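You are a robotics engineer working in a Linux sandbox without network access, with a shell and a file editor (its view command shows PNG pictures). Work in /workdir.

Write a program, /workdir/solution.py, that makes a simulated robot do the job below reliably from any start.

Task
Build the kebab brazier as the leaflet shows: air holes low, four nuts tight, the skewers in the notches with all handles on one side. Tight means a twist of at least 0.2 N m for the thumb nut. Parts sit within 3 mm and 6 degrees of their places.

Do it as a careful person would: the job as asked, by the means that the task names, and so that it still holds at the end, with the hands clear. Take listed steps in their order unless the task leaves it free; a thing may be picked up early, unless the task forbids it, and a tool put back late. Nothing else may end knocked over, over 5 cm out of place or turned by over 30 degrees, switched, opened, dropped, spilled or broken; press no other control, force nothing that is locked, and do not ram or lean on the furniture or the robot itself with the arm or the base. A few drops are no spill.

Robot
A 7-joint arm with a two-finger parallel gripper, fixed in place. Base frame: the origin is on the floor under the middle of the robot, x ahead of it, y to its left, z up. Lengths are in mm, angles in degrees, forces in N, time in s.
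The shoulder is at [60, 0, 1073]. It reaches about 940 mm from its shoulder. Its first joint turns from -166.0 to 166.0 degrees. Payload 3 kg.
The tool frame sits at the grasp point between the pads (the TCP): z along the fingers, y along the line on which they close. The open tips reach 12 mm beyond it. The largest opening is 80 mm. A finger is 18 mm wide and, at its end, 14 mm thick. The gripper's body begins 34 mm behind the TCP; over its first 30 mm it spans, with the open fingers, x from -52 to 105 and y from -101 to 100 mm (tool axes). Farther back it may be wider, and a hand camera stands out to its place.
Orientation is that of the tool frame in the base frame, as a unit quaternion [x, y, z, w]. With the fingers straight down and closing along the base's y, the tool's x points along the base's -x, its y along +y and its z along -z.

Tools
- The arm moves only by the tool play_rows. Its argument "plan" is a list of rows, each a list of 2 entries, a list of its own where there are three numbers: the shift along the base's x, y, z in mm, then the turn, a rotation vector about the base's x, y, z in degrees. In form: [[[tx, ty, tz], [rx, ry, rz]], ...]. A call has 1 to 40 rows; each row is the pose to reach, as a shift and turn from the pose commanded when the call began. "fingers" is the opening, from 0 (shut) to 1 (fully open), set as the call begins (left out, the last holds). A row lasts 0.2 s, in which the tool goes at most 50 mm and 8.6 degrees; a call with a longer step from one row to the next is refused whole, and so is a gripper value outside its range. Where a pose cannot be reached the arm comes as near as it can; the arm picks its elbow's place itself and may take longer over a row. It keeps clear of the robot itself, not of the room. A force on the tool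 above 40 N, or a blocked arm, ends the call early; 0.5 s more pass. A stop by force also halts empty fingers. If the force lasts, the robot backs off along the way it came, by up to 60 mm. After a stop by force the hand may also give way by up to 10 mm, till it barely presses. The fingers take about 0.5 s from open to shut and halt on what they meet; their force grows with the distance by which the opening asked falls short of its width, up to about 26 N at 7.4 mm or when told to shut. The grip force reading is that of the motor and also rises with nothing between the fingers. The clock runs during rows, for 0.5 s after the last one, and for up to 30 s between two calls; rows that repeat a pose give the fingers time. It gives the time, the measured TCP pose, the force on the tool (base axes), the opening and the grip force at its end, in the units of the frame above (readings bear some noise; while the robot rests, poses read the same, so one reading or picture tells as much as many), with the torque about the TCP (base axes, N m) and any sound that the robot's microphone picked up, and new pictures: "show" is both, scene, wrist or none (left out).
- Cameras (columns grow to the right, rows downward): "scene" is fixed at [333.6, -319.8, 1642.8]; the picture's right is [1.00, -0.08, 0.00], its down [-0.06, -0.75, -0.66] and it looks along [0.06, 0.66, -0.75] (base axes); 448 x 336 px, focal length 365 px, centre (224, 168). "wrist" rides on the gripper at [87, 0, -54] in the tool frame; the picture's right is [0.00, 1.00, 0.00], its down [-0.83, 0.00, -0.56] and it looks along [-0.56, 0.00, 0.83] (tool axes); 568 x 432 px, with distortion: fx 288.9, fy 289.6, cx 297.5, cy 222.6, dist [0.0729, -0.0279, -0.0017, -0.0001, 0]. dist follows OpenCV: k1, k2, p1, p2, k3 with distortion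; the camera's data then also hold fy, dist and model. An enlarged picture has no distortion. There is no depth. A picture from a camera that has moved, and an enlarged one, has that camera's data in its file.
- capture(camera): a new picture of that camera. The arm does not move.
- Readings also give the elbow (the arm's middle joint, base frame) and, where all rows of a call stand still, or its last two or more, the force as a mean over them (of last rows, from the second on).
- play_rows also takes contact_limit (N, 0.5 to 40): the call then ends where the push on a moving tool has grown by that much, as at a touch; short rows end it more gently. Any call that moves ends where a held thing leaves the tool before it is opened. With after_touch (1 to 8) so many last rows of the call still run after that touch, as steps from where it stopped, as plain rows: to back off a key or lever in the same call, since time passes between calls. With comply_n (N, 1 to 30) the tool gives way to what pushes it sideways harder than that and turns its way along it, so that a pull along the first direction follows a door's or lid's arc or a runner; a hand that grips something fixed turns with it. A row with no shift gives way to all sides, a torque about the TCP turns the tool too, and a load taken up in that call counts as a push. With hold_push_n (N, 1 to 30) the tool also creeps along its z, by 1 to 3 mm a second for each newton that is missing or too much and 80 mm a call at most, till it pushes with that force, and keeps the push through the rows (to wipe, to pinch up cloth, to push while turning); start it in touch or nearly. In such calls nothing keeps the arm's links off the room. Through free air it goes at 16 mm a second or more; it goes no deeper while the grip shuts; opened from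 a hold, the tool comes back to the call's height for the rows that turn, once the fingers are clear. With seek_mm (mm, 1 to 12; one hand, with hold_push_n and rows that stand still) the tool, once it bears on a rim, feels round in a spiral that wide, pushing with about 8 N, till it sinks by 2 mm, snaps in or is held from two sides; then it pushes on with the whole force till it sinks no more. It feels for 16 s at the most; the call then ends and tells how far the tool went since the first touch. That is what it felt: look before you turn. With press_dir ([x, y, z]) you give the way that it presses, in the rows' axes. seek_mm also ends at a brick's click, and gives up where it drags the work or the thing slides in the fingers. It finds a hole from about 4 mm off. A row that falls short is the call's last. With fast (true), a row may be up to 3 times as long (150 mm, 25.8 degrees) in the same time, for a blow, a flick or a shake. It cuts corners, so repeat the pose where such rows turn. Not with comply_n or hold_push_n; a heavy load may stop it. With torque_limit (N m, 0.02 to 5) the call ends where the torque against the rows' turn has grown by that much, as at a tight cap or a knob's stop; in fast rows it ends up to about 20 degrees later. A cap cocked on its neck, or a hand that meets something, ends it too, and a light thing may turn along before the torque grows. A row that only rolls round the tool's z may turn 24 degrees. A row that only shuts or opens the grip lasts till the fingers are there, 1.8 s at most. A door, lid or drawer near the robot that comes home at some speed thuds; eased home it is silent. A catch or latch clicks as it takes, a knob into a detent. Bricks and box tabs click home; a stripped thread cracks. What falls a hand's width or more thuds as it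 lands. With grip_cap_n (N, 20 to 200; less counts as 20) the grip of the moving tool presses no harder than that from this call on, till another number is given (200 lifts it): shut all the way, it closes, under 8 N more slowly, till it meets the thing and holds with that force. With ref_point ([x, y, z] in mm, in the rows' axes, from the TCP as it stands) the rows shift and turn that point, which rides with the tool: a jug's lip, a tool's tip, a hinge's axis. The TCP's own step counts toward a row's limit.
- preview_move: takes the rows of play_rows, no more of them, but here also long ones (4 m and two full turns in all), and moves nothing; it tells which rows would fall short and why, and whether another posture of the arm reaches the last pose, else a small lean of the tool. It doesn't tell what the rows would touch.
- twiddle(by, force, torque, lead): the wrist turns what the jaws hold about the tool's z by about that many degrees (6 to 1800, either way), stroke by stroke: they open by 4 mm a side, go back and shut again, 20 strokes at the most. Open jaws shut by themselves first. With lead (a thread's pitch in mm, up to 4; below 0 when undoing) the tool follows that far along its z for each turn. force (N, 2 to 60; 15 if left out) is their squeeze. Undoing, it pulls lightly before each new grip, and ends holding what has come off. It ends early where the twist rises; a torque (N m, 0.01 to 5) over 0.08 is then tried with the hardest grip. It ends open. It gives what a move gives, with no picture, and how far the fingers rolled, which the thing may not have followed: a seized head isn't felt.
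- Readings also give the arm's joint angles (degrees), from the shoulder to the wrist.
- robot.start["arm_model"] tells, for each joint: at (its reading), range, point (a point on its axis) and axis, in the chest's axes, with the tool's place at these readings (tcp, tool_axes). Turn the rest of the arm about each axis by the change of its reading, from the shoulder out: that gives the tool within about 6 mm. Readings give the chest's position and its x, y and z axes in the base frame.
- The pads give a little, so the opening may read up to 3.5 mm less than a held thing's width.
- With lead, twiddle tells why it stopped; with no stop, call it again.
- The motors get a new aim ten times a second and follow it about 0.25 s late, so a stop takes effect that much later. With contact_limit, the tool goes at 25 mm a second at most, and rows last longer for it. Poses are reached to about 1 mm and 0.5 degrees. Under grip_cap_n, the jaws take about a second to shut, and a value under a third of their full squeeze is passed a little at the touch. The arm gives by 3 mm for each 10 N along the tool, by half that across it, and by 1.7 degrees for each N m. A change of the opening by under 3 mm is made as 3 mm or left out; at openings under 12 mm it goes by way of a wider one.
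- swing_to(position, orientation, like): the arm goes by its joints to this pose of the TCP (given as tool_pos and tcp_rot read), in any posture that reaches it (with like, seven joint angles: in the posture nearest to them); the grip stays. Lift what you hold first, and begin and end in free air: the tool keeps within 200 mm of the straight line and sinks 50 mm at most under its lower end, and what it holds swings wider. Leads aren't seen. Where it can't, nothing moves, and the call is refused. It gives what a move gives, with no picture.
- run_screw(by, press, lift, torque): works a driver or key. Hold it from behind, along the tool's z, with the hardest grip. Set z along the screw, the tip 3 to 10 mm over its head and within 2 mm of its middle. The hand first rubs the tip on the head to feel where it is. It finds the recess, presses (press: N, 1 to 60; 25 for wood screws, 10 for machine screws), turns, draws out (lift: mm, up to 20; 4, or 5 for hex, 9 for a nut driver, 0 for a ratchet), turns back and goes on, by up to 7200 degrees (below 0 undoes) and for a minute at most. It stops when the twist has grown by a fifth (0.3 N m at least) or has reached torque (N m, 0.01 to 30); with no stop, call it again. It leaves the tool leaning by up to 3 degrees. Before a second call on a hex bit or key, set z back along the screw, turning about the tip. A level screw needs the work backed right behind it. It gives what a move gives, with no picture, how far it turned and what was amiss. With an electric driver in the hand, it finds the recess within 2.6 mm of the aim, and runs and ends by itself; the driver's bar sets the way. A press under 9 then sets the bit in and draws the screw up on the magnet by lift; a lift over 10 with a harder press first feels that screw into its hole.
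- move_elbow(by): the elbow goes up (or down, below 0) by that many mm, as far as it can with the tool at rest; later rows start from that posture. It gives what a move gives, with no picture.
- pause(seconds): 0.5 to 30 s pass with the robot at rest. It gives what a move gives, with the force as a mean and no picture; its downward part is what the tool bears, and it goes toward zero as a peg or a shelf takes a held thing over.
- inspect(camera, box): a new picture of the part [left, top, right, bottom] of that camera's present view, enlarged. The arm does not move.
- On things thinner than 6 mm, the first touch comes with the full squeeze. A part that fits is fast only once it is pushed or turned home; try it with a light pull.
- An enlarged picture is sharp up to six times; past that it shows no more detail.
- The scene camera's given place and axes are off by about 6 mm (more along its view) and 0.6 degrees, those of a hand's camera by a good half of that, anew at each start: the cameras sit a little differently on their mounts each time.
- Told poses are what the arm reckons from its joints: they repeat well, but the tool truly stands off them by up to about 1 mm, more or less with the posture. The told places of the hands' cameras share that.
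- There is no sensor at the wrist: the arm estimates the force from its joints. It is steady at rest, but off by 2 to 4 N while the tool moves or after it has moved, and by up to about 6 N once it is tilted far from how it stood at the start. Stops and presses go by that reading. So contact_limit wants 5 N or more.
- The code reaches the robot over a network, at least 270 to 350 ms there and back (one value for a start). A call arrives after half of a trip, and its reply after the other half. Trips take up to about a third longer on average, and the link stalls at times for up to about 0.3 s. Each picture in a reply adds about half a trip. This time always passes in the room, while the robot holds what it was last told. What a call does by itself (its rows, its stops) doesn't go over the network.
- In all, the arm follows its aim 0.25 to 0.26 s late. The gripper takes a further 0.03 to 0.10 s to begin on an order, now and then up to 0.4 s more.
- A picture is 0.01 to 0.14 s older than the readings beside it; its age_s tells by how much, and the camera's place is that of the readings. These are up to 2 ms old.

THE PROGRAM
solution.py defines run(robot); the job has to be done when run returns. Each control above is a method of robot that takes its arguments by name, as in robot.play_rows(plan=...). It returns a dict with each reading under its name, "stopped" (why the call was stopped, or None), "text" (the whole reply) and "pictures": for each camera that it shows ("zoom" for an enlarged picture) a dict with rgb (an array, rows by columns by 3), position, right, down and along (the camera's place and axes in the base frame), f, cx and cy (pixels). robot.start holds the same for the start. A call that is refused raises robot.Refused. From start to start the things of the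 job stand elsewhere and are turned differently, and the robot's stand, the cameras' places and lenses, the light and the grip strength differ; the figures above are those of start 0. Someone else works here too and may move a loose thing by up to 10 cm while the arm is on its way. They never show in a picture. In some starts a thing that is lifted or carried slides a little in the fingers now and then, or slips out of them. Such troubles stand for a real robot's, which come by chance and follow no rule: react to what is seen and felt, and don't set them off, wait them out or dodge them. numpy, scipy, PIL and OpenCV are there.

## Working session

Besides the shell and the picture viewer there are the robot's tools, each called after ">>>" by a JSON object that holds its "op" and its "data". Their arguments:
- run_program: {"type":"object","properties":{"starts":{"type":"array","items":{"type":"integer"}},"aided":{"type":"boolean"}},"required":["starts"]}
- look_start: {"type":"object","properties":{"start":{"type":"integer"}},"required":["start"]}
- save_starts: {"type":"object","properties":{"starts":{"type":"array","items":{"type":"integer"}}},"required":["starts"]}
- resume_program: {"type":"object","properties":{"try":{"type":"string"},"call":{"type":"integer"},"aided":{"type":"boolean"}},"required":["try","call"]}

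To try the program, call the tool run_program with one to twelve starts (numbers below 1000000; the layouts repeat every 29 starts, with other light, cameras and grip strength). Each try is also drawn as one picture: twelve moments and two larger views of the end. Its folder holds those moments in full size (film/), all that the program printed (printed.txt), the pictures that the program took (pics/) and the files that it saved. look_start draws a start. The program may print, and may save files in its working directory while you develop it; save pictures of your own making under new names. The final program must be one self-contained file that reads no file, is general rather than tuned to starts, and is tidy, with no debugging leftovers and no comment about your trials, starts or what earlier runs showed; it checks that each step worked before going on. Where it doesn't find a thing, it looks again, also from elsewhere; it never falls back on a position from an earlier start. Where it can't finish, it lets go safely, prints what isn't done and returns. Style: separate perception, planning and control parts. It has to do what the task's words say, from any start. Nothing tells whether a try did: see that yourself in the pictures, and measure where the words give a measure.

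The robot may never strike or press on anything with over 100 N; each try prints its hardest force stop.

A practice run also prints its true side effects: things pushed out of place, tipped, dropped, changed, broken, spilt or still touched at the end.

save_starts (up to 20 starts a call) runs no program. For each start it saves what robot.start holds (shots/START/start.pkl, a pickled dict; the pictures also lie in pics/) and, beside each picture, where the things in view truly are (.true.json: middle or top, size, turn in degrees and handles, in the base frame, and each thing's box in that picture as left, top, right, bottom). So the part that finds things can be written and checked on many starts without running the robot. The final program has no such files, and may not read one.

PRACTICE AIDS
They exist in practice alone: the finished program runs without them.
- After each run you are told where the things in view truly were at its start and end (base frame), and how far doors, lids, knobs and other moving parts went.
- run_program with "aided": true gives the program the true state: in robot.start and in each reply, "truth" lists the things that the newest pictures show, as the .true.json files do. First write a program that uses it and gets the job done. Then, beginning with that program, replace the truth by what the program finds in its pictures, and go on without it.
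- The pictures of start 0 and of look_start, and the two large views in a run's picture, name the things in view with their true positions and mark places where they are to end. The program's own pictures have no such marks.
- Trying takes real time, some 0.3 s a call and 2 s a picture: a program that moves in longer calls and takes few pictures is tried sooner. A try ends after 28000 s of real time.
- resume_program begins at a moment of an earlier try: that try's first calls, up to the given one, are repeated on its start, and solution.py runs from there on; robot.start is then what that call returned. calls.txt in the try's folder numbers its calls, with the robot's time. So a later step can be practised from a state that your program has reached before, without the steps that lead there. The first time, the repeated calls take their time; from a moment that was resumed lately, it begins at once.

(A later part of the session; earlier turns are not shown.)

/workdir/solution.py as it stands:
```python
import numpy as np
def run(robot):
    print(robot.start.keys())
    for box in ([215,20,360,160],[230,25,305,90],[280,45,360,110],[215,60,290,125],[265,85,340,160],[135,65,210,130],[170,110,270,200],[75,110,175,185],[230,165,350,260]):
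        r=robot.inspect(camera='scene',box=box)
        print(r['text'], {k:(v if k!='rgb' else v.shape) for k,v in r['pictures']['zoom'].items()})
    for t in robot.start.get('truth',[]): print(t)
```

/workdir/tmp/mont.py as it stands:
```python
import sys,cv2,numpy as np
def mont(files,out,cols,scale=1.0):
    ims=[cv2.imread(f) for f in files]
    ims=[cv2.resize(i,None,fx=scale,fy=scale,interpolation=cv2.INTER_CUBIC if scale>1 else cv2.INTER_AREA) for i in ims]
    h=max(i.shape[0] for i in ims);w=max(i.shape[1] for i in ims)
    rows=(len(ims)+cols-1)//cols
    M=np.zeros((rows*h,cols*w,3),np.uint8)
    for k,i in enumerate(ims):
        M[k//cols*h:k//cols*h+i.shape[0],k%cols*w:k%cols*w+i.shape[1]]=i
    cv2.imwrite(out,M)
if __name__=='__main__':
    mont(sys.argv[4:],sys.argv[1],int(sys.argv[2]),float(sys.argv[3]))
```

View /workdir/tmp/a.png

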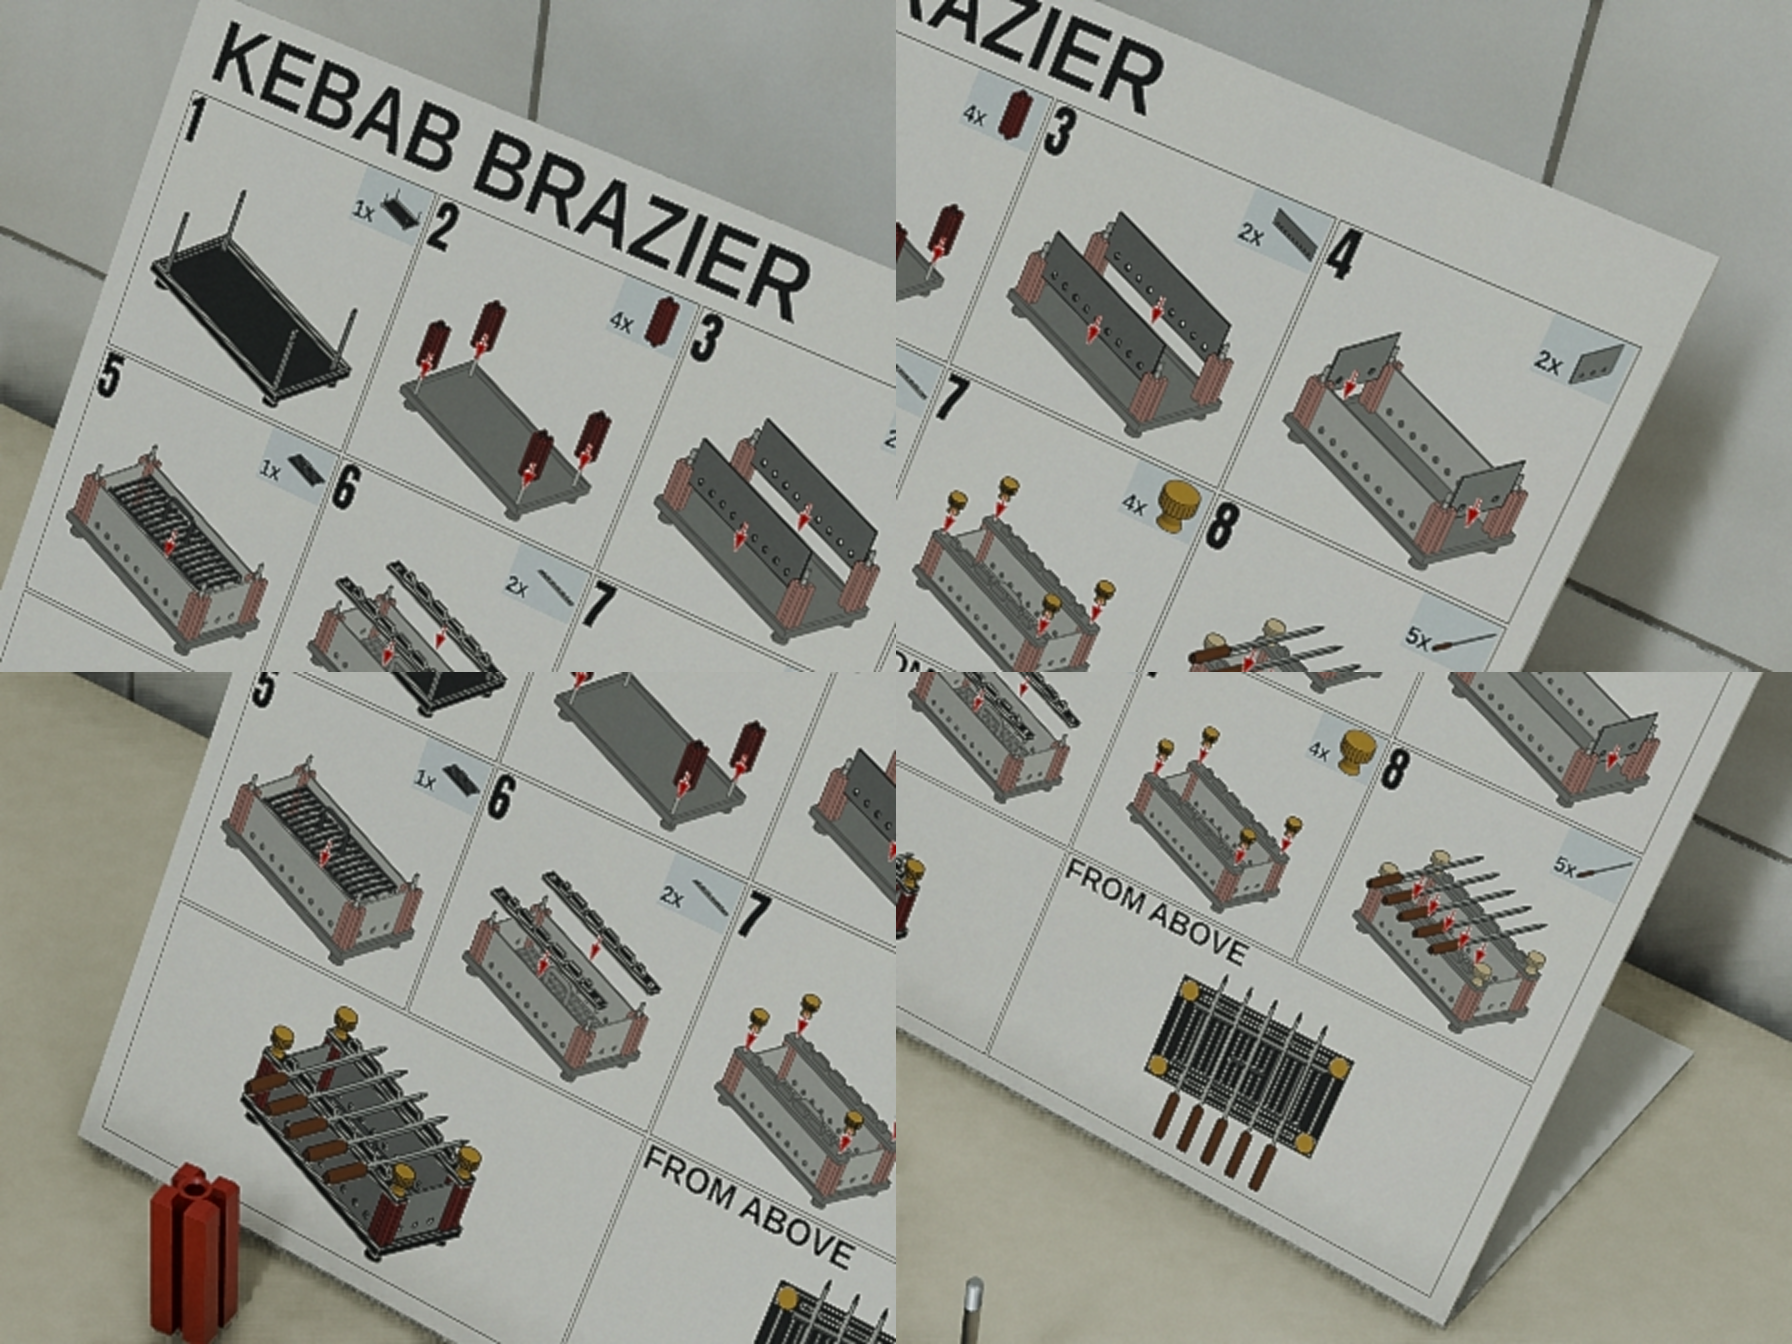

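View /workdir/tmp/b.png

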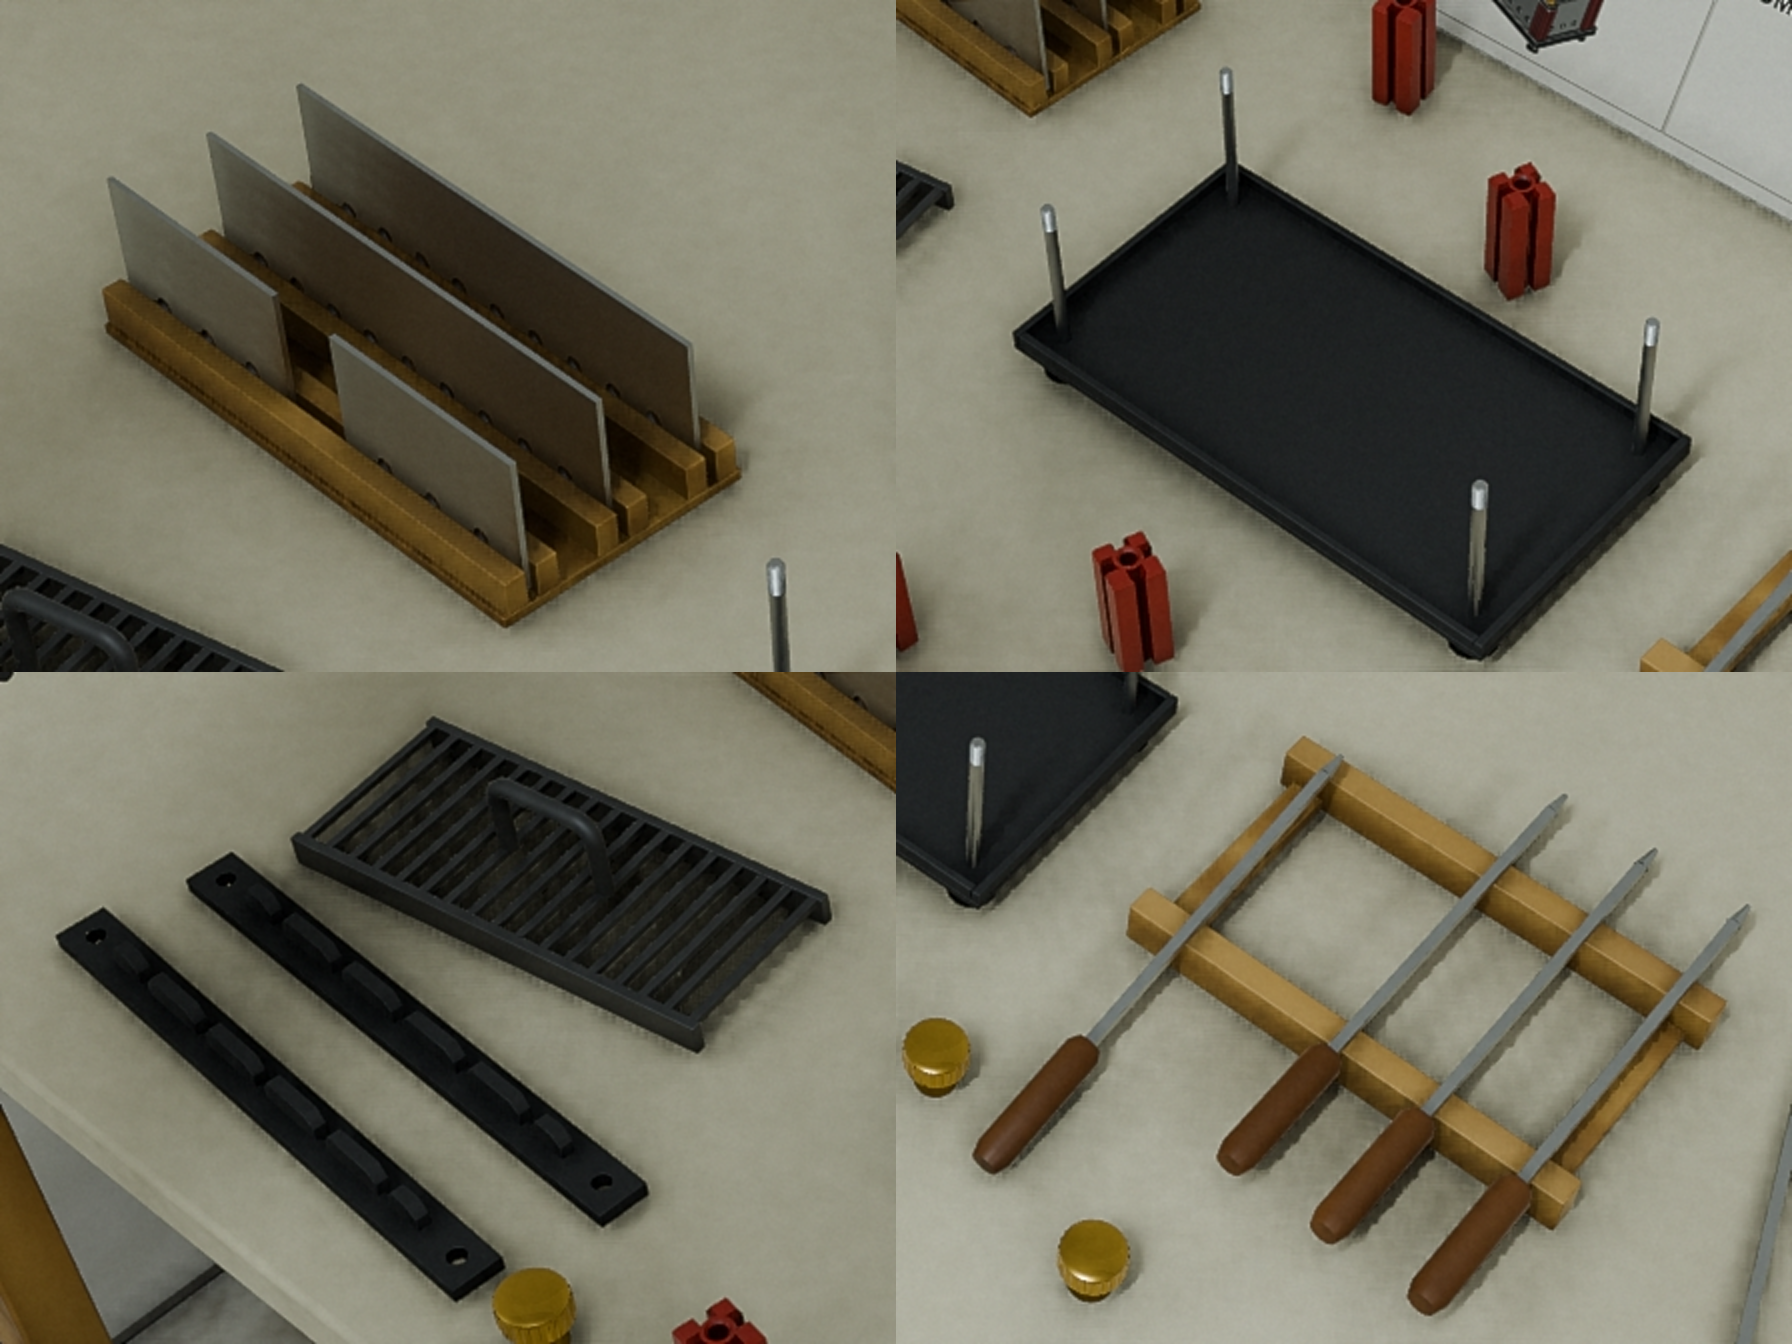

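View /workdir/runs/003_start0/film.png

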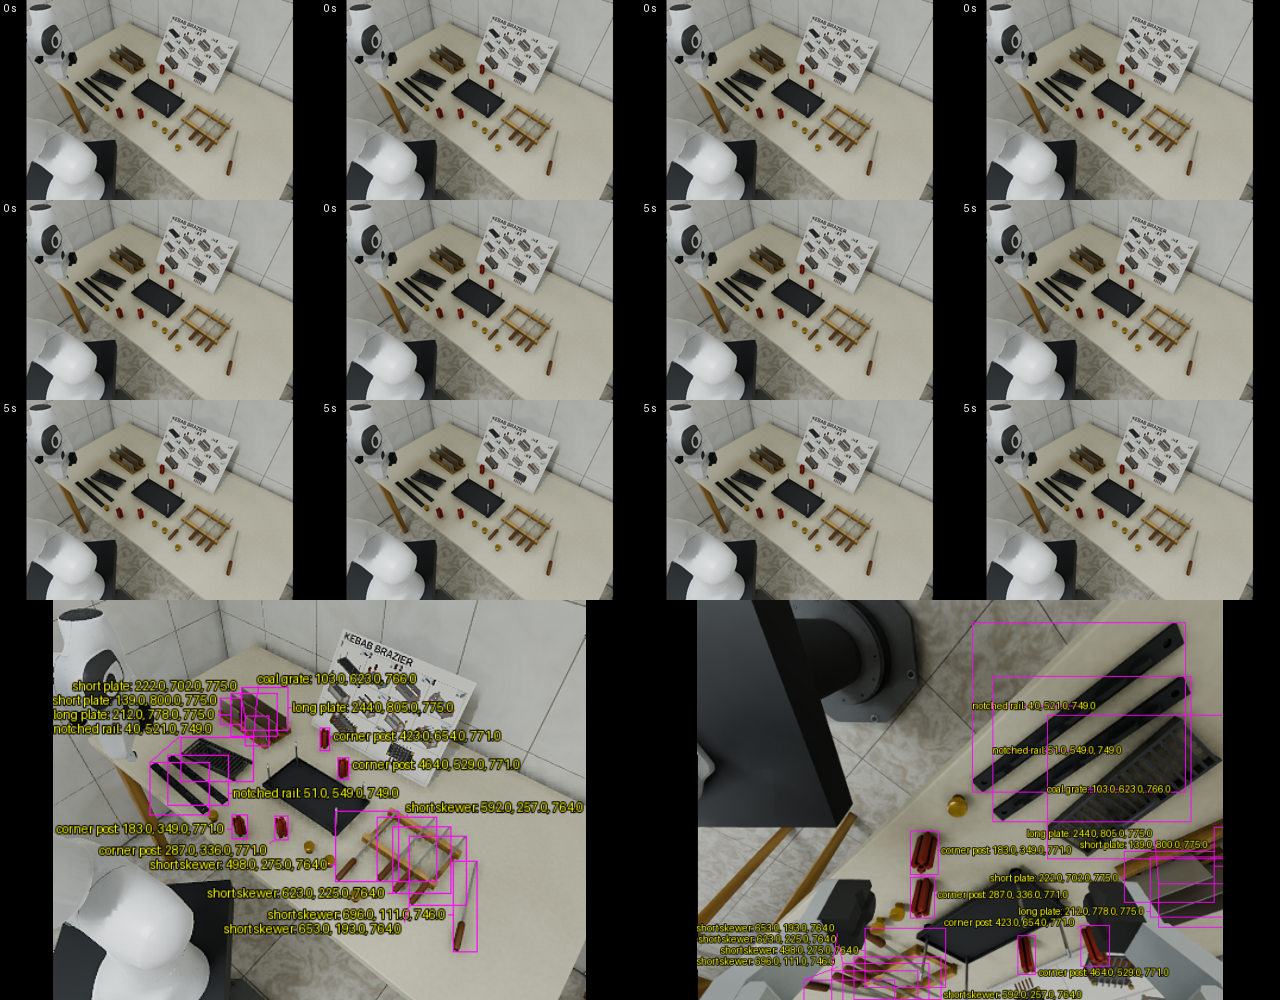

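```bash
cd /workdir; python3 - <<'E'
import json,pickle,numpy as np
for s in range(20):
    d=json.load(open(f'/workdir/shots/{s}/pics/000_scene.true.json'))
    st=pickle.load(open(f'shots/{s}/start.pkl','rb'))
    print('==',s,st['tool_pos'],st['joint angles'],np.round(st['pictures']['scene']['position']),st['pictures']['scene']['f'],st['pictures']['wrist']['f'],st['pictures']['wrist']['rgb'].shape, st['chest position'])
    out={}
    for t in d['things']:
        c=t['centre']; r=np.hypot(c[0]-60,c[1])
        out.setdefault(t['name'],[]).append(f"({c[0]:.0f},{c[1]:.0f},{c[2]:.0f} r{r:.0f} y{t['yaw']:.0f} t{t['tilt']})")
    for k in sorted(out): print('  ',k[:12],' '.join(out[k]))
E
```

```text
== 0 [-11.0, 423.2, 1004.7] [53.0, -21.8, 46.1, 145.4, 19.9, 51.9, 84.3] [ 334. -320. 1643.] 364.7 288.9 (432, 568, 3) [0.0, 0.1, 1073.0]
   coal grate (103,623,766 r624 y-36 t0)
   corner post (287,336,771 r405 y-158 t0) (423,654,771 r748 y-127 t0) (183,349,771 r370 y-143 t0) (464,529,771 r666 y22 t0)
   long plate (212,778,775 r793 y-50 t0) (244,805,775 r826 y-50 t0)
   notched rail (4,521,749 r524 y-48 t0) (51,549,749 r549 y-47 t0)
   short plate (139,800,775 r804 y-50 t0) (222,702,775 r720 y-50 t0)
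   short skewer (498,275,764 r517 y-46 t7) (696,111,746 r646 y-28 t2) (592,257,764 r591 y-47 t0) (623,225,764 r606 y-47 t0) (653,193,764 r624 y-47 t0)
== 1 [399.9, 93.0, 1073.4] [15.0, -35.5, 0.3, 152.0, 0.1, 63.4, 15.2] [ -89.  646. 1652.] 310.3 288.9 (432, 568, 3) [-0.1, -0.0, 1073.0]
   coal grate (279,588,766 r627 y-52 t0)
   corner post (562,615,771 r794 y-60 t0) (580,106,771 r531 y66 t0) (512,313,771 r550 y-76 t0) (300,449,771 r509 y48 t0)
   long plate (394,706,775 r781 y-37 t0) (419,739,775 r822 y-37 t0)
   notched rail (166,485,749 r496 y-47 t0) (165,557,749 r567 y-46 t0)
   short plate (317,710,775 r755 y-37 t0) (420,634,775 r729 y-37 t0)
   short skewer (701,279,766 r699 y-37 t9) (772,278,764 r764 y-36 t0) (808,252,764 r789 y-36 t0) (887,101,746 r833 y-56 t2) (879,200,764 r843 y-36 t0)
== 2 [419.7, 243.0, 1028.5] [34.0, -16.5, 0.1, 143.3, 0.0, 53.3, 34.0] [1.000e+00 6.150e+02 1.714e+03] 325.0 288.9 (432, 568, 3) [0.0, -0.1, 1073.0]
   coal grate (276,541,766 r583 y-52 t0)
   corner post (446,274,771 r473 y-31 t0) (420,315,771 r478 y107 t0) (413,217,771 r414 y-41 t0) (339,395,771 r484 y25 t0)
   long plate (340,664,775 r721 y-43 t0) (368,694,775 r759 y-43 t0)
   notched rail (129,460,749 r465 y-53 t0) (177,498,749 r512 y-45 t0)
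   short plate (264,677,775 r707 y-43 t0) (357,589,775 r660 y-43 t0)
   short skewer (793,-17,746 r733 y126 t2) (671,216,746 r648 y-20 t2) (793,204,764 r761 y-50 t0) (821,170,764 r780 y-50 t0) (849,136,764 r801 y-50 t0)
== 3 [464.6, 101.4, 1013.4] [13.8, -18.3, 0.3, 147.4, 0.1, 50.9, 13.9] [-222.  660. 1608.] 355.9 288.9 (432, 568, 3) [-0.3, -0.0, 1072.9]
   coal grate (300,612,766 r657 y131 t0)
   corner post (105,503,771 r505 y134 t0) (385,354,771 r481 y38 t0) (531,156,771 r496 y-106 t0) (393,430,771 r544 y93 t0)
   long plate (359,748,775 r806 y-53 t0) (392,774,775 r842 y-53 t0)
   notched rail (123,553,749 r557 y-42 t0) (222,529,749 r553 y-49 t0)
   short plate (287,773,775 r806 y-53 t0) (364,672,775 r738 y-53 t0)
   short skewer (792,83,746 r737 y124 t2) (613,294,746 r626 y-34 t2) (770,316,764 r777 y-53 t0) (756,198,764 r724 y-45 t0) (787,167,764 r746 y-45 t0)
== 4 [403.3, 321.2, 1058.0] [42.3, -12.4, 0.7, 134.5, 0.2, 57.9, 43.0] [ 891. -208. 1578.] 307.1 288.9 (432, 568, 3) [0.1, 0.1, 1073.1]
   coal grate (205,578,766 r596 y136 t0)
   corner post (493,163,771 r463 y-16 t0) (317,389,771 r466 y57 t0) (406,327,771 r476 y2 t0) (545,532,771 r720 y-85 t0)
   long plate (352,668,775 r729 y-60 t0) (389,688,775 r763 y-60 t0)
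   notched rail (110,457,749 r460 y134 t0) (158,496,749 r506 y-53 t0)
   short plate (284,702,775 r737 y-60 t0) (348,591,775 r657 y-60 t0)
   short skewer (682,280,764 r682 y-30 t0) (720,258,764 r709 y-30 t0) (812,58,746 r754 y-47 t2) (733,144,760 r688 y-47 t6) (834,191,764 r797 y-30 t0)
== 5 [472.0, 169.6, 1000.0] [21.8, -12.0, 0.6, 143.4, 0.2, 48.6, 22.3] [-444.  340. 1396.] 414.9 288.9 (432, 568, 3) [-0.2, 0.1, 1073.0]
   coal grate (191,629,766 r642 y-46 t0)
   corner post (319,316,771 r409 y151 t0) (497,580,771 r726 y99 t0) (585,288,771 r599 y129 t0) (591,483,771 r718 y-68 t0)
   long plate (309,712,775 r754 y-59 t0) (345,733,775 r786 y-59 t0)
   notched rail (90,496,749 r497 y-44 t0) (177,480,749 r494 y-45 t0)
   short plate (240,745,775 r766 y-59 t0) (306,635,775 r681 y-59 t0)
   short skewer (664,264,764 r659 y-34 t0) (513,72,746 r459 y-149 t15) (738,259,764 r726 y130 t0) (773,190,764 r738 y-34 t0) (855,133,746 r806 y116 t15)
== 6 [125.6, 380.8, 1062.8] [78.4, -28.0, 1.7, 148.1, 0.9, 59.9, 79.4] [ -75.  763. 1491.] 346.9 288.9 (432, 568, 3) [-0.1, -0.0, 1073.1]
   coal grate (314,550,766 r606 y130 t0)
   corner post (582,588,771 r786 y54 t0) (222,389,771 r421 y-36 t0) (641,504,771 r769 y-119 t0) (672,453,771 r761 y128 t0)
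   long plate (414,648,775 r738 y-45 t0) (443,677,775 r778 y-45 t0)
   notched rail (216,449,749 r475 y-45 t0) (296,432,749 r492 y-47 t0)
   short plate (339,664,775 r720 y-45 t0) (429,573,775 r682 y-45 t0)
   short skewer (723,198,764 r692 y-42 t0) (696,241,746 r680 y-40 t2) (789,140,764 r742 y-42 t0) (821,111,764 r769 y-42 t0) (872,12,746 r812 y144 t2)
== 7 [425.0, 194.4, 1011.2] [28.0, -18.7, 0.0, 148.3, 0.0, 50.4, 28.0] [-360.  658. 1415.] 334.6 288.9 (432, 568, 3) [0.1, 0.1, 1073.2]
   coal grate (253,611,766 r641 y-42 t0)
   corner post (122,743,771 r746 y-62 t0) (444,221,771 r443 y30 t0) (409,351,771 r495 y-118 t0) (490,254,771 r499 y102 t0)
   long plate (371,701,775 r767 y-55 t0) (405,725,775 r803 y-55 t0)
   notched rail (102,535,749 r537 y138 t0) (164,565,749 r574 y-49 t0)
   short plate (300,729,775 r767 y-55 t0) (374,625,775 r699 y-55 t0)
   short skewer (719,312,764 r729 y-52 t0) (865,128,746 r815 y-41 t2) (774,243,764 r754 y-52 t0) (803,308,766 r804 y127 t9) (844,221,764 r815 y122 t0)
== 8 [392.8, 98.8, 1033.3] [23.1, -34.0, -6.6, 157.0, -4.4, 56.9, 20.1] [ 547. -197. 1681.] 371.9 288.9 (432, 568, 3) [0.2, -0.0, 1072.8]
   coal grate (315,596,766 r648 y-45 t0)
   corner post (588,608,771 r805 y-98 t0) (412,480,771 r595 y122 t0) (513,343,771 r568 y117 t0) (679,511,771 r803 y112 t0)
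   long plate (420,691,775 r779 y-43 t0) (449,721,775 r819 y-43 t0)
   notched rail (180,566,749 r579 y-43 t0) (258,549,749 r584 y-45 t0)
   short plate (345,704,775 r760 y-43 t0) (438,616,775 r723 y-43 t0)
   short skewer (746,247,764 r729 y-44 t0) (778,216,764 r750 y-44 t0) (612,238,746 r601 y-44 t2) (827,176,764 r787 y-46 t0) (872,124,764 r821 y-44 t0)
== 9 [103.4, 400.6, 1050.3] [75.3, -24.2, 8.2, 146.6, 3.9, 57.4, 80.6] [ 738. -403. 1501.] 341.8 288.9 (432, 568, 3) [-0.0, 0.1, 1073.0]
   coal grate (321,583,766 r639 y-47 t0)
   corner post (453,311,771 r501 y141 t0) (604,196,771 r578 y-16 t0) (194,417,771 r438 y29 t0) (454,238,771 r460 y54 t0)
   long plate (419,681,775 r770 y-37 t0) (444,715,775 r812 y-37 t0)
   notched rail (220,454,749 r481 y-46 t0) (243,527,749 r558 y-38 t0)
   short plate (342,686,775 r742 y-37 t0) (445,609,775 r720 y-37 t0)
   short skewer (739,236,764 r719 y-44 t0) (770,206,764 r739 y-44 t0) (802,175,764 r762 y-44 t0) (834,144,764 r787 y-44 t0) (909,83,746 r853 y139 t15)
== 10 [165.2, 535.1, 1050.7] [78.5, 0.8, 0.4, 120.7, -0.1, 58.5, 78.9] [ 838. -504. 1868.] 408.0 288.9 (432, 568, 3) [0.1, -0.2, 1073.2]
   coal grate (285,559,766 r603 y-49 t0)
   corner post (457,560,771 r686 y115 t0) (656,512,771 r786 y-118 t0) (502,288,771 r528 y-165 t0) (680,473,771 r780 y61 t0)
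   long plate (386,709,775 r780 y-50 t0) (418,736,775 r818 y-50 t0)
   notched rail (273,383,749 r438 y139 t0) (227,510,749 r537 y-45 t0)
   short plate (313,731,775 r774 y-50 t0) (395,633,775 r716 y-50 t0)
   short skewer (850,217,766 r819 y144 t9) (740,224,764 r716 y-41 t0) (792,13,746 r732 y131 t2) (639,260,746 r635 y-49 t15) (840,138,764 r792 y-41 t0)
== 11 [407.5, 262.9, 992.8] [36.3, -12.9, 0.7, 145.6, 0.2, 47.4, 36.9] [-254.  713. 1557.] 337.2 288.9 (432, 568, 3) [-0.0, 0.0, 1073.0]
   coal grate (240,615,766 r641 y-45 t0)
   corner post (409,271,771 r442 y82 t0) (524,172,771 r495 y-107 t0) (451,643,771 r753 y103 t0) (678,482,771 r784 y85 t0)
   long plate (326,748,775 r794 y-24 t0) (343,787,775 r836 y-24 t0)
   notched rail (143,533,749 r539 y-47 t0) (188,558,749 r572 y-48 t0)
   short plate (251,736,775 r760 y-24 t0) (368,684,775 r750 y-24 t0)
   short skewer (698,345,764 r725 y-55 t0) (786,297,764 r784 y128 t0) (789,85,746 r734 y-58 t15) (774,237,764 r752 y-55 t0) (799,201,764 r766 y-55 t0)
== 12 [477.5, 85.4, 1002.7] [11.4, -15.6, 0.2, 146.6, 0.1, 49.0, 11.5] [-151.  661. 1569.] 333.5 288.9 (432, 568, 3) [-0.2, -0.0, 1073.0]
   coal grate (265,656,766 r687 y-41 t0)
   corner post (449,347,771 r521 y-144 t0) (598,647,771 r841 y-10 t0) (481,388,771 r573 y21 t0) (355,519,771 r597 y173 t0)
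   long plate (396,726,775 r800 y-55 t0) (431,750,775 r837 y-55 t0)
   notched rail (182,549,749 r562 y-40 t0) (217,592,749 r612 y-45 t0)
   short plate (326,755,775 r800 y-55 t0) (398,650,775 r733 y-55 t0)
   short skewer (728,389,764 r773 y-58 t0) (752,352,764 r776 y-58 t0) (775,314,764 r781 y-58 t0) (838,157,746 r794 y62 t2) (626,141,746 r583 y41 t15)
== 13 [387.7, 291.8, 1054.6] [41.7, -17.6, 0.0, 140.3, 0.0, 57.4, 41.7] [ 920. -322. 1427.] 337.6 288.9 (432, 568, 3) [0.1, 0.0, 1073.0]
   coal grate (280,650,766 r686 y-44 t0)
   corner post (347,425,771 r513 y-71 t0) (522,368,771 r591 y55 t0) (410,486,771 r599 y-42 t0) (356,521,771 r599 y4 t0)
   long plate (409,716,775 r797 y-45 t0) (439,745,775 r836 y-45 t0)
   notched rail (139,574,749 r579 y-44 t0) (186,630,749 r642 y-48 t0)
   short plate (334,732,775 r782 y-45 t0) (424,641,775 r737 y-45 t0)
   short skewer (701,362,764 r736 y-47 t0) (891,146,746 r844 y-50 t2) (761,298,764 r762 y-47 t0) (791,266,764 r778 y-47 t0) (828,156,746 r784 y134 t2)
== 14 [378.6, -266.8, 1019.2] [13.8, -30.7, -52.1, 145.8, -28.4, 57.6, -17.8] [-125.  680. 1723.] 461.6 288.9 (432, 568, 3) [0.1, 0.0, 1072.8]
   coal grate (650,287,766 r656 y-93 t0)
   corner post (569,2,771 r509 y26 t0) (591,-136,771 r548 y-32 t0) (801,142,771 r754 y-15 t0) (628,-212,771 r606 y132 t0)
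   long plate (808,304,775 r807 y-113 t0) (847,288,775 r838 y-113 t0)
   notched rail (502,296,749 r532 y-93 t0) (557,198,749 r535 y-94 t0)
   short plate (794,379,775 r826 y-113 t0) (745,261,775 r733 y-113 t0)
   short skewer (692,-426,765 r762 y-94 t8) (741,-291,764 r741 y-92 t0) (740,-335,764 r758 y-92 t0) (738,-379,764 r777 y-92 t0) (672,-525,746 r806 y-109 t15)
== 15 [421.7, 239.9, 996.7] [32.9, -13.6, 0.7, 145.7, 0.2, 48.0, 33.4] [  21.  654. 1714.] 342.9 288.9 (432, 568, 3) [0.1, 0.0, 1073.0]
   coal grate (253,663,766 r691 y-44 t0)
   corner post (666,585,771 r842 y39 t0) (652,539,771 r801 y25 t0) (504,366,771 r575 y0 t0) (496,281,771 r519 y128 t0)
   long plate (409,735,775 r814 y-22 t0) (425,774,775 r856 y-22 t0)
   notched rail (180,546,749 r559 y-37 t0) (230,577,749 r602 y-44 t0)
   short plate (334,720,775 r770 y-22 t0) (452,672,775 r778 y-22 t0)
   short skewer (678,354,764 r712 y-42 t0) (711,325,764 r728 y-42 t0) (744,295,764 r745 y-42 t0) (777,266,764 r765 y-42 t0) (856,98,746 r802 y-67 t15)
== 16 [13.0, 386.4, 1067.2] [66.1, -31.5, 28.6, 146.6, 16.3, 62.7, 83.3] [ 551. -527. 1487.] 361.4 288.9 (432, 568, 3) [-0.1, 0.0, 1073.0]
   coal grate (215,608,766 r627 y-50 t0)
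   corner post (404,297,771 r454 y173 t0) (488,159,771 r457 y-101 t0) (401,229,771 r411 y47 t0) (613,455,771 r716 y-12 t0)
   long plate (314,709,775 r753 y-36 t0) (338,743,775 r793 y-36 t0)
   notched rail (102,484,749 r486 y-50 t0) (167,516,749 r527 y-52 t0)
   short plate (237,712,775 r734 y-36 t0) (341,637,775 r696 y-36 t0)
   short skewer (630,268,764 r630 y-47 t0) (660,236,764 r645 y-47 t0) (690,204,764 r662 y-47 t0) (722,128,768 r674 y-52 t10) (814,51,746 r756 y-70 t15)
== 17 [393.3, 398.4, 1059.2] [49.6, -4.0, 0.5, 125.2, 0.0, 58.9, 50.1] [-330.  494. 1555.] 397.6 288.9 (432, 568, 3) [0.0, 0.0, 1072.9]
   coal grate (236,649,766 r672 y-50 t0)
   corner post (300,469,771 r527 y-167 t0) (435,189,771 r420 y70 t0) (223,511,771 r536 y11 t0) (381,326,771 r458 y-178 t0)
   long plate (379,694,775 r764 y-45 t0) (409,724,775 r804 y-45 t0)
   notched rail (121,532,749 r535 y-47 t0) (101,638,749 r639 y-51 t0)
   short plate (304,710,775 r751 y-45 t0) (394,619,775 r703 y-45 t0)
   short skewer (720,301,764 r725 y-52 t0) (747,266,764 r737 y-52 t0) (573,78,746 r519 y-148 t15) (801,196,764 r766 y-52 t0) (828,162,764 r785 y-52 t0)
== 18 [437.3, 209.7, 991.4] [28.5, -13.5, 0.6, 146.4, 0.2, 47.1, 29.0] [-205.  580. 1533.] 348.3 288.9 (432, 568, 3) [0.0, 0.0, 1072.9]
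   coal grate (275,648,766 r683 y-44 t0)
   corner post (475,769,771 r874 y8 t0) (620,626,771 r840 y62 t0) (421,583,771 r686 y-104 t0) (505,266,771 r518 y51 t0)
   long plate (361,746,775 r804 y-45 t0) (391,775,775 r843 y-45 t0)
   notched rail (168,545,749 r556 y-46 t0) (214,608,749 r627 y-45 t0)
   short plate (286,762,775 r795 y-45 t0) (376,671,775 r742 y-45 t0)
   short skewer (706,373,764 r746 y-56 t0) (730,337,764 r750 y-56 t0) (755,300,764 r757 y-56 t0) (780,264,764 r767 y-56 t0) (803,130,746 r754 y-86 t15)
== 19 [251.2, 407.1, 1034.0] [64.0, -14.3, 0.9, 140.2, 0.2, 54.0, 64.6] [ 920. -332. 1492.] 311.9 288.9 (432, 568, 3) [0.1, 0.0, 1073.1]
   coal grate (298,575,766 r622 y-53 t0)
   corner post (402,411,771 r535 y-27 t0) (456,288,771 r490 y173 t0) (781,355,771 r804 y-75 t0) (471,349,771 r539 y-28 t0)
   long plate (420,666,775 r757 y-58 t0) (455,689,775 r794 y-58 t0)
   notched rail (175,487,749 r500 y-44 t0) (250,485,749 r521 y-41 t0)
   short plate (350,698,775 r756 y-58 t0) (418,590,775 r690 y-58 t0)
   short skewer (733,221,764 r708 y-45 t0) (764,190,764 r729 y-45 t0) (837,184,764 r798 y135 t0) (826,128,764 r777 y-45 t0) (850,25,746 r790 y-50 t2)
```

```bash
cd /workdir; mkdir -p dev; cat > dev/lib0.py <<'E'
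import numpy as np, cv2, pickle, time
from scipy.spatial.transform import Rotation as Rot
CAMP=np.array([87.,0,-54]); 
def down(yaw,pitch=0.):
    a=np.radians(yaw)
    R=np.array([[np.cos(a),np.sin(a),0],[np.sin(a),-np.cos(a),0],[0,0,-1.]])
    return R@Rot.from_euler('y',pitch,degrees=True).as_matrix()
class Arm:
    def __init__(s,robot):
        s.r=robot; s.log=[]; s.take(robot.start); s.n=0
    def take(s,r):
        if 'tool_pos' in r:
            s.last=r; s.p=np.array(r['tool_pos'],float); s.R=Rot.from_quat(r['tcp_rot']).as_matrix(); s.q=r.get('joint angles')
        return r
    def go(s,p,R=None,v=45.,w=8.,hold=1,**k):
        R=s.R if R is None else R
        d=np.array(p,float)-s.p; rv=Rot.from_matrix(R@s.R.T).as_rotvec(degrees=True)
        n=max(1,int(np.ceil(max(np.linalg.norm(d)/v,np.linalg.norm(rv)/w))))
        plan=[[list(map(float,d*i/n)),list(map(float,rv*i/n))] for i in list(range(1,n+1))+[n]*hold]
        t=time.time()
        r=s.take(s.r.play_rows(plan=plan,**k))
        print('go',np.round(p,1),'err',np.round(s.p-p,2),np.round(Rot.from_matrix(R@s.R.T).as_rotvec(degrees=True),2),'q',s.q,'F',r['wrist_force'],r['stopped'],'clk',r['clock'],'rt %.1f'%(time.time()-t))
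        return r
    def look(s,target,dist,yaw,pitch=34.):
        R=down(yaw,pitch); along=R@np.array([-.5627,0,.8267])
        s.go(np.array(target)-along*dist-R@CAMP,R)
    def shot(s,name,cam='wrist',pt=None,zoom=1):
        t=time.time()
        if zoom==1: pic=s.r.capture(camera=cam)['pictures'][cam]
        else:
            if cam=='wrist':
                c=s.p+s.R@CAMP; v=s.R.T@(np.array(pt)-c)
                X=np.array([v[1],-.8267*v[0]-.5627*v[2],-.5627*v[0]+.8267*v[2]])
                x,y=X[:2]/X[2]; r2=x*x+y*y; k=1+.0729*r2-.0279*r2*r2
                u,w=297.5+288.9*x*k,222.6+289.6*y*k; W,H=568,432
            else:
                c=s.r.start['pictures']['scene']; v=np.array(pt)-c['position']
                u=c['cx']+c['f']*(v@c['right'])/(v@c['along']); w=c['cy']+c['f']*(v@c['down'])/(v@c['along']); W,H=448,336
            u=np.clip(u,W/2/zoom,W-W/2/zoom); w=np.clip(w,H/2/zoom,H-H/2/zoom)
            r=s.r.inspect(camera=cam,box=[float(u-W/2/zoom),float(w-H/2/zoom),float(u+W/2/zoom),float(w+H/2/zoom)])
            pic=r['pictures']['zoom']
        s.log.append(dict(name=name,pic=pic,p=s.p.copy(),R=s.R.copy(),q=s.q))
        cv2.imwrite(name+'.png',pic['rgb'][...,::-1]); print('shot',name,pic['rgb'].shape,'rt %.1f'%(time.time()-t))
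        return pic
    def save(s): pickle.dump(s.log,open('log.pkl','wb'))
E
cat dev/lib0.py > solution.py; cat >> solution.py <<'E'
def run(robot):
    import os; print(os.getcwd(), os.path.exists('/workdir/dev/lib0.py'))
    a=Arm(robot)
    a.shot('hand0','scene',a.p+[0,0,30],4)
    a.go(a.p+[0,0,60])
    a.look([300,420,740],420,225); a.shot('over')
    a.look([287,336,802],170,225); a.shot('post_a'); a.shot('post_b',pt=[287,336,802],zoom=6)
    a.go([287,336,850],down(202)); a.shot('post_c'); a.shot('post_d',pt=[287,336,780],zoom=3)
    a.shot('hand1','scene',a.p+[0,0,30],4)
    a.go([287,336,950])
    a.look([370,460,760],260,225); a.shot('base_a')
    a.look([20,540,745],220,225); a.shot('rail_a'); a.shot('rail_b',pt=[4,521,750],zoom=4); a.shot('rail_c',pt=[81,435,745],zoom=5)
    a.look([4,521,745],200,222,0); a.shot('rail_d',pt=[4,521,750],zoom=2)
    a.look([103,623,760],230,234); a.shot('grate_a'); a.shot('grate_b',pt=[103,623,760],zoom=2)
    a.look([103,623,760],230,234,0); a.shot('grate_c',pt=[103,623,760],zoom=2)
    a.go(a.p+[0,0,80])
    a.look([610,240,760],260,223); a.shot('skew_a'); a.shot('skew_b',pt=[623,225,764],zoom=1.6)
    a.save()
E
```

```text
(no output)
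```

>>> {"op": "run_program", "data": {"starts": [0]}}

```text
start 0: the program ran to its end; ended at 38 s after 29 calls; force stops 0; side effects: none; picture: runs/004_start0/film.png
truly, at the start (base frame, mm): corner post middle [287.0, 336.0, 771.0], turned -158.0 degrees; corner post middle [423.0, 654.0, 771.0], turned -127.0 degrees; corner post middle [183.0, 349.0, 771.0], turned -143.0 degrees; corner post middle [464.0, 529.0, 771.0], turned 22.0 degrees; long plate middle [212.0, 778.0, 775.0], turned -50.0 degrees; short plate middle [139.0, 800.0, 775.0], turned -50.0 degrees; notched rail middle [4.0, 521.0, 749.0], turned -48.0 degrees; long plate middle [244.0, 805.0, 775.0], turned -50.0 degrees; short plate middle [222.0, 702.0, 775.0], turned -50.0 degrees; notched rail middle [51.0, 549.0, 749.0], turned -47.0 degrees; coal grate middle [103.0, 623.0, 766.0], turned -36.0 degrees; short skewer middle [498.0, 275.0, 764.0], turned -46.0 degrees; short skewer middle [696.0, 111.0, 746.0], turned -28.0 degrees; short skewer middle [592.0, 257.0, 764.0], turned -47.0 degrees; short skewer middle [623.0, 225.0, 764.0], turned -47.0 degrees; short skewer middle [653.0, 193.0, 764.0], turned -47.0 degrees
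truly, at the end (base frame, mm): corner post middle [287.0, 336.0, 771.0], turned -158.0 degrees; corner post middle [183.0, 349.0, 771.0], turned -143.0 degrees; short plate middle [139.0, 800.0, 775.0], turned -50.0 degrees; short skewer middle [498.0, 275.0, 764.0], turned -46.0 degrees; short skewer middle [696.0, 111.0, 746.0], turned -28.0 degrees; short skewer middle [592.0, 257.0, 764.0], turned -47.0 degrees; short skewer middle [623.0, 225.0, 764.0], turned -47.0 degrees; short skewer middle [653.0, 193.0, 764.0], turned -47.0 degrees; thumb nut middle [353.0, 281.0, 753.0], turned 167.0 degrees; thumb nut middle [398.0, 237.0, 753.0], turned 74.0 degrees; thumb nut middle [448.0, 142.0, 753.0], turned -15.0 degrees; skewer rest middle [602.0, 267.0, 751.0], turned -47.0 degrees; brazier base middle [380.0, 451.0, 790.0], turned -45.0 degrees; brazier leaflet middle [607.0, 673.0, 873.0], turned -45.0 degrees
/workdir/runs/004_start0 True
shot hand0 (336, 448, 3) rt 0.6
go [ -11.   423.2 1064.7] err [ 0.2 -0.5  0. ] [-0.11 -0.   -0.  ] q [54.1, -27.5, 42.1, 140.3, 20.4, 62.3, 83.0] F [2.4, 0.8, 0.0] None clk 1.9 rt 0.4
go [ 328.4  448.4 1066.6] err [-0.6   0.3  -0.09] [ 0.1  -0.04  0.23] q [40.3, 18.5, 18.6, 93.7, 2.6, 101.8, 14.7] F [2.4, 0.6, 1.4] None clk 5.3 rt 0.7
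shot over (432, 568, 3) rt 0.7
go [316.1 365.1 878.6] err [ 0.06 -0.24  0.31] [-0.09  0.08 -0.25] q [37.1, 19.7, 16.5, 122.0, -0.4, 72.7, 9.4] F [2.7, 1.1, 2.8] None clk 7.9 rt 0.5
shot post_a (432, 568, 3) rt 0.7
shot post_b (434, 568, 3) rt 0.6
go [287 336 850] err [ 0.8  0.7 -0.1] [0.22 0.04 0.21] q [39.6, 3.4, 15.8, 155.0, -2.9, 21.8, 36.3] F [1.5, 0.3, -0.6] None clk 12.1 rt 0.8
shot post_c (432, 568, 3) rt 0.8
shot post_d (434, 568, 3) rt 0.5
shot hand1 (336, 448, 3) rt 0.4
go [287 336 950] err [-0.3 -0.1  0.2] [0. 0. 0.] q [40.4, -13.7, 16.3, 153.4, 5.7, 40.0, 30.1] F [2.0, -0.5, -1.7] None clk 15.4 rt 0.5
go [398.9 488.9 926.6] err [ 0.03 -0.17 -0.39] [-0.13 -0.02 -0.06] q [43.9, 39.3, 12.8, 81.6, -1.8, 93.3, 11.7] F [3.6, 0.9, 2.5] None clk 17.7 rt 0.6
shot base_a (432, 568, 3) rt 0.7
go [ 49.  569.  871.6] err [-0.79  0.41  0.41] [-0.08 -0.16 -0.09] q [62.6, 36.2, 25.2, 100.7, 7.9, 72.2, 37.6] F [3.5, 1.4, 2.0] None clk 21.2 rt 0.8
shot rail_a (432, 568, 3) rt 0.7
shot rail_b (434, 568, 3) rt 0.5
shot rail_c (434, 568, 3) rt 0.6
go [-15.  503.9 856.3] err [ 0.18 -0.41 -0.34] [-0.32 -0.12  0.16] q [77.0, 15.9, 20.3, 135.8, -11.0, 29.4, 64.4] F [1.9, 1.4, 0.1] None clk 24.8 rt 0.6
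shot rail_d (434, 568, 3) rt 0.7
go [127.1 656.1 896.6] err [ 0.52 -0.34  0.31] [ 0.04  0.33 -0.29] q [67.0, 55.0, 21.5, 61.4, -1.3, 95.9, 30.6] F [2.8, 0.8, 1.5] None clk 27.4 rt 0.7
shot grate_a (432, 568, 3) rt 0.6
shot grate_b (434, 568, 3) rt 0.6
go [ 78.1 588.7 896.1] err [-0.07 -0.28 -0.54] [ 0.   -0.26  0.1 ] q [67.9, 21.9, 20.7, 118.6, -11.1, 41.4, 41.8] F [1.9, 1.2, 0.7] None clk 30.5 rt 0.6
shot grate_c (434, 568, 3) rt 0.6
go [ 78.  588.4 975.6] err [0.5 0.  0.4] [0. 0. 0.] q [66.0, 14.1, 23.1, 116.2, -6.7, 51.1, 38.8] F [2.1, 1.8, -0.3] None clk 32.5 rt 0.4
go [639.9 267.8 926.6] err [-0.36  0.25  0.21] [ 0.14 -0.05  0.04] q [29.4, 48.2, -2.6, 65.2, -7.0, 99.6, -15.0] F [1.8, 1.9, 1.8] None clk 36.7 rt 1.1
shot skew_a (432, 568, 3) rt 1.0
shot skew_b (434, 568, 3) rt 0.7
```

```bash
cd /workdir/runs/004_start0; python3 ../../tmp/mont.py ../../tmp/a.png 3 1 over.png post_b.png post_c.png post_d.png hand0.png hand1.png base_a.png skew_a.png skew_b.png;  python3 ../../tmp/mont.py ../../tmp/b.png 3 1 rail_a.png rail_b.png rail_c.png rail_d.png grate_b.png grate_c.png
```

```text
(no output)
```

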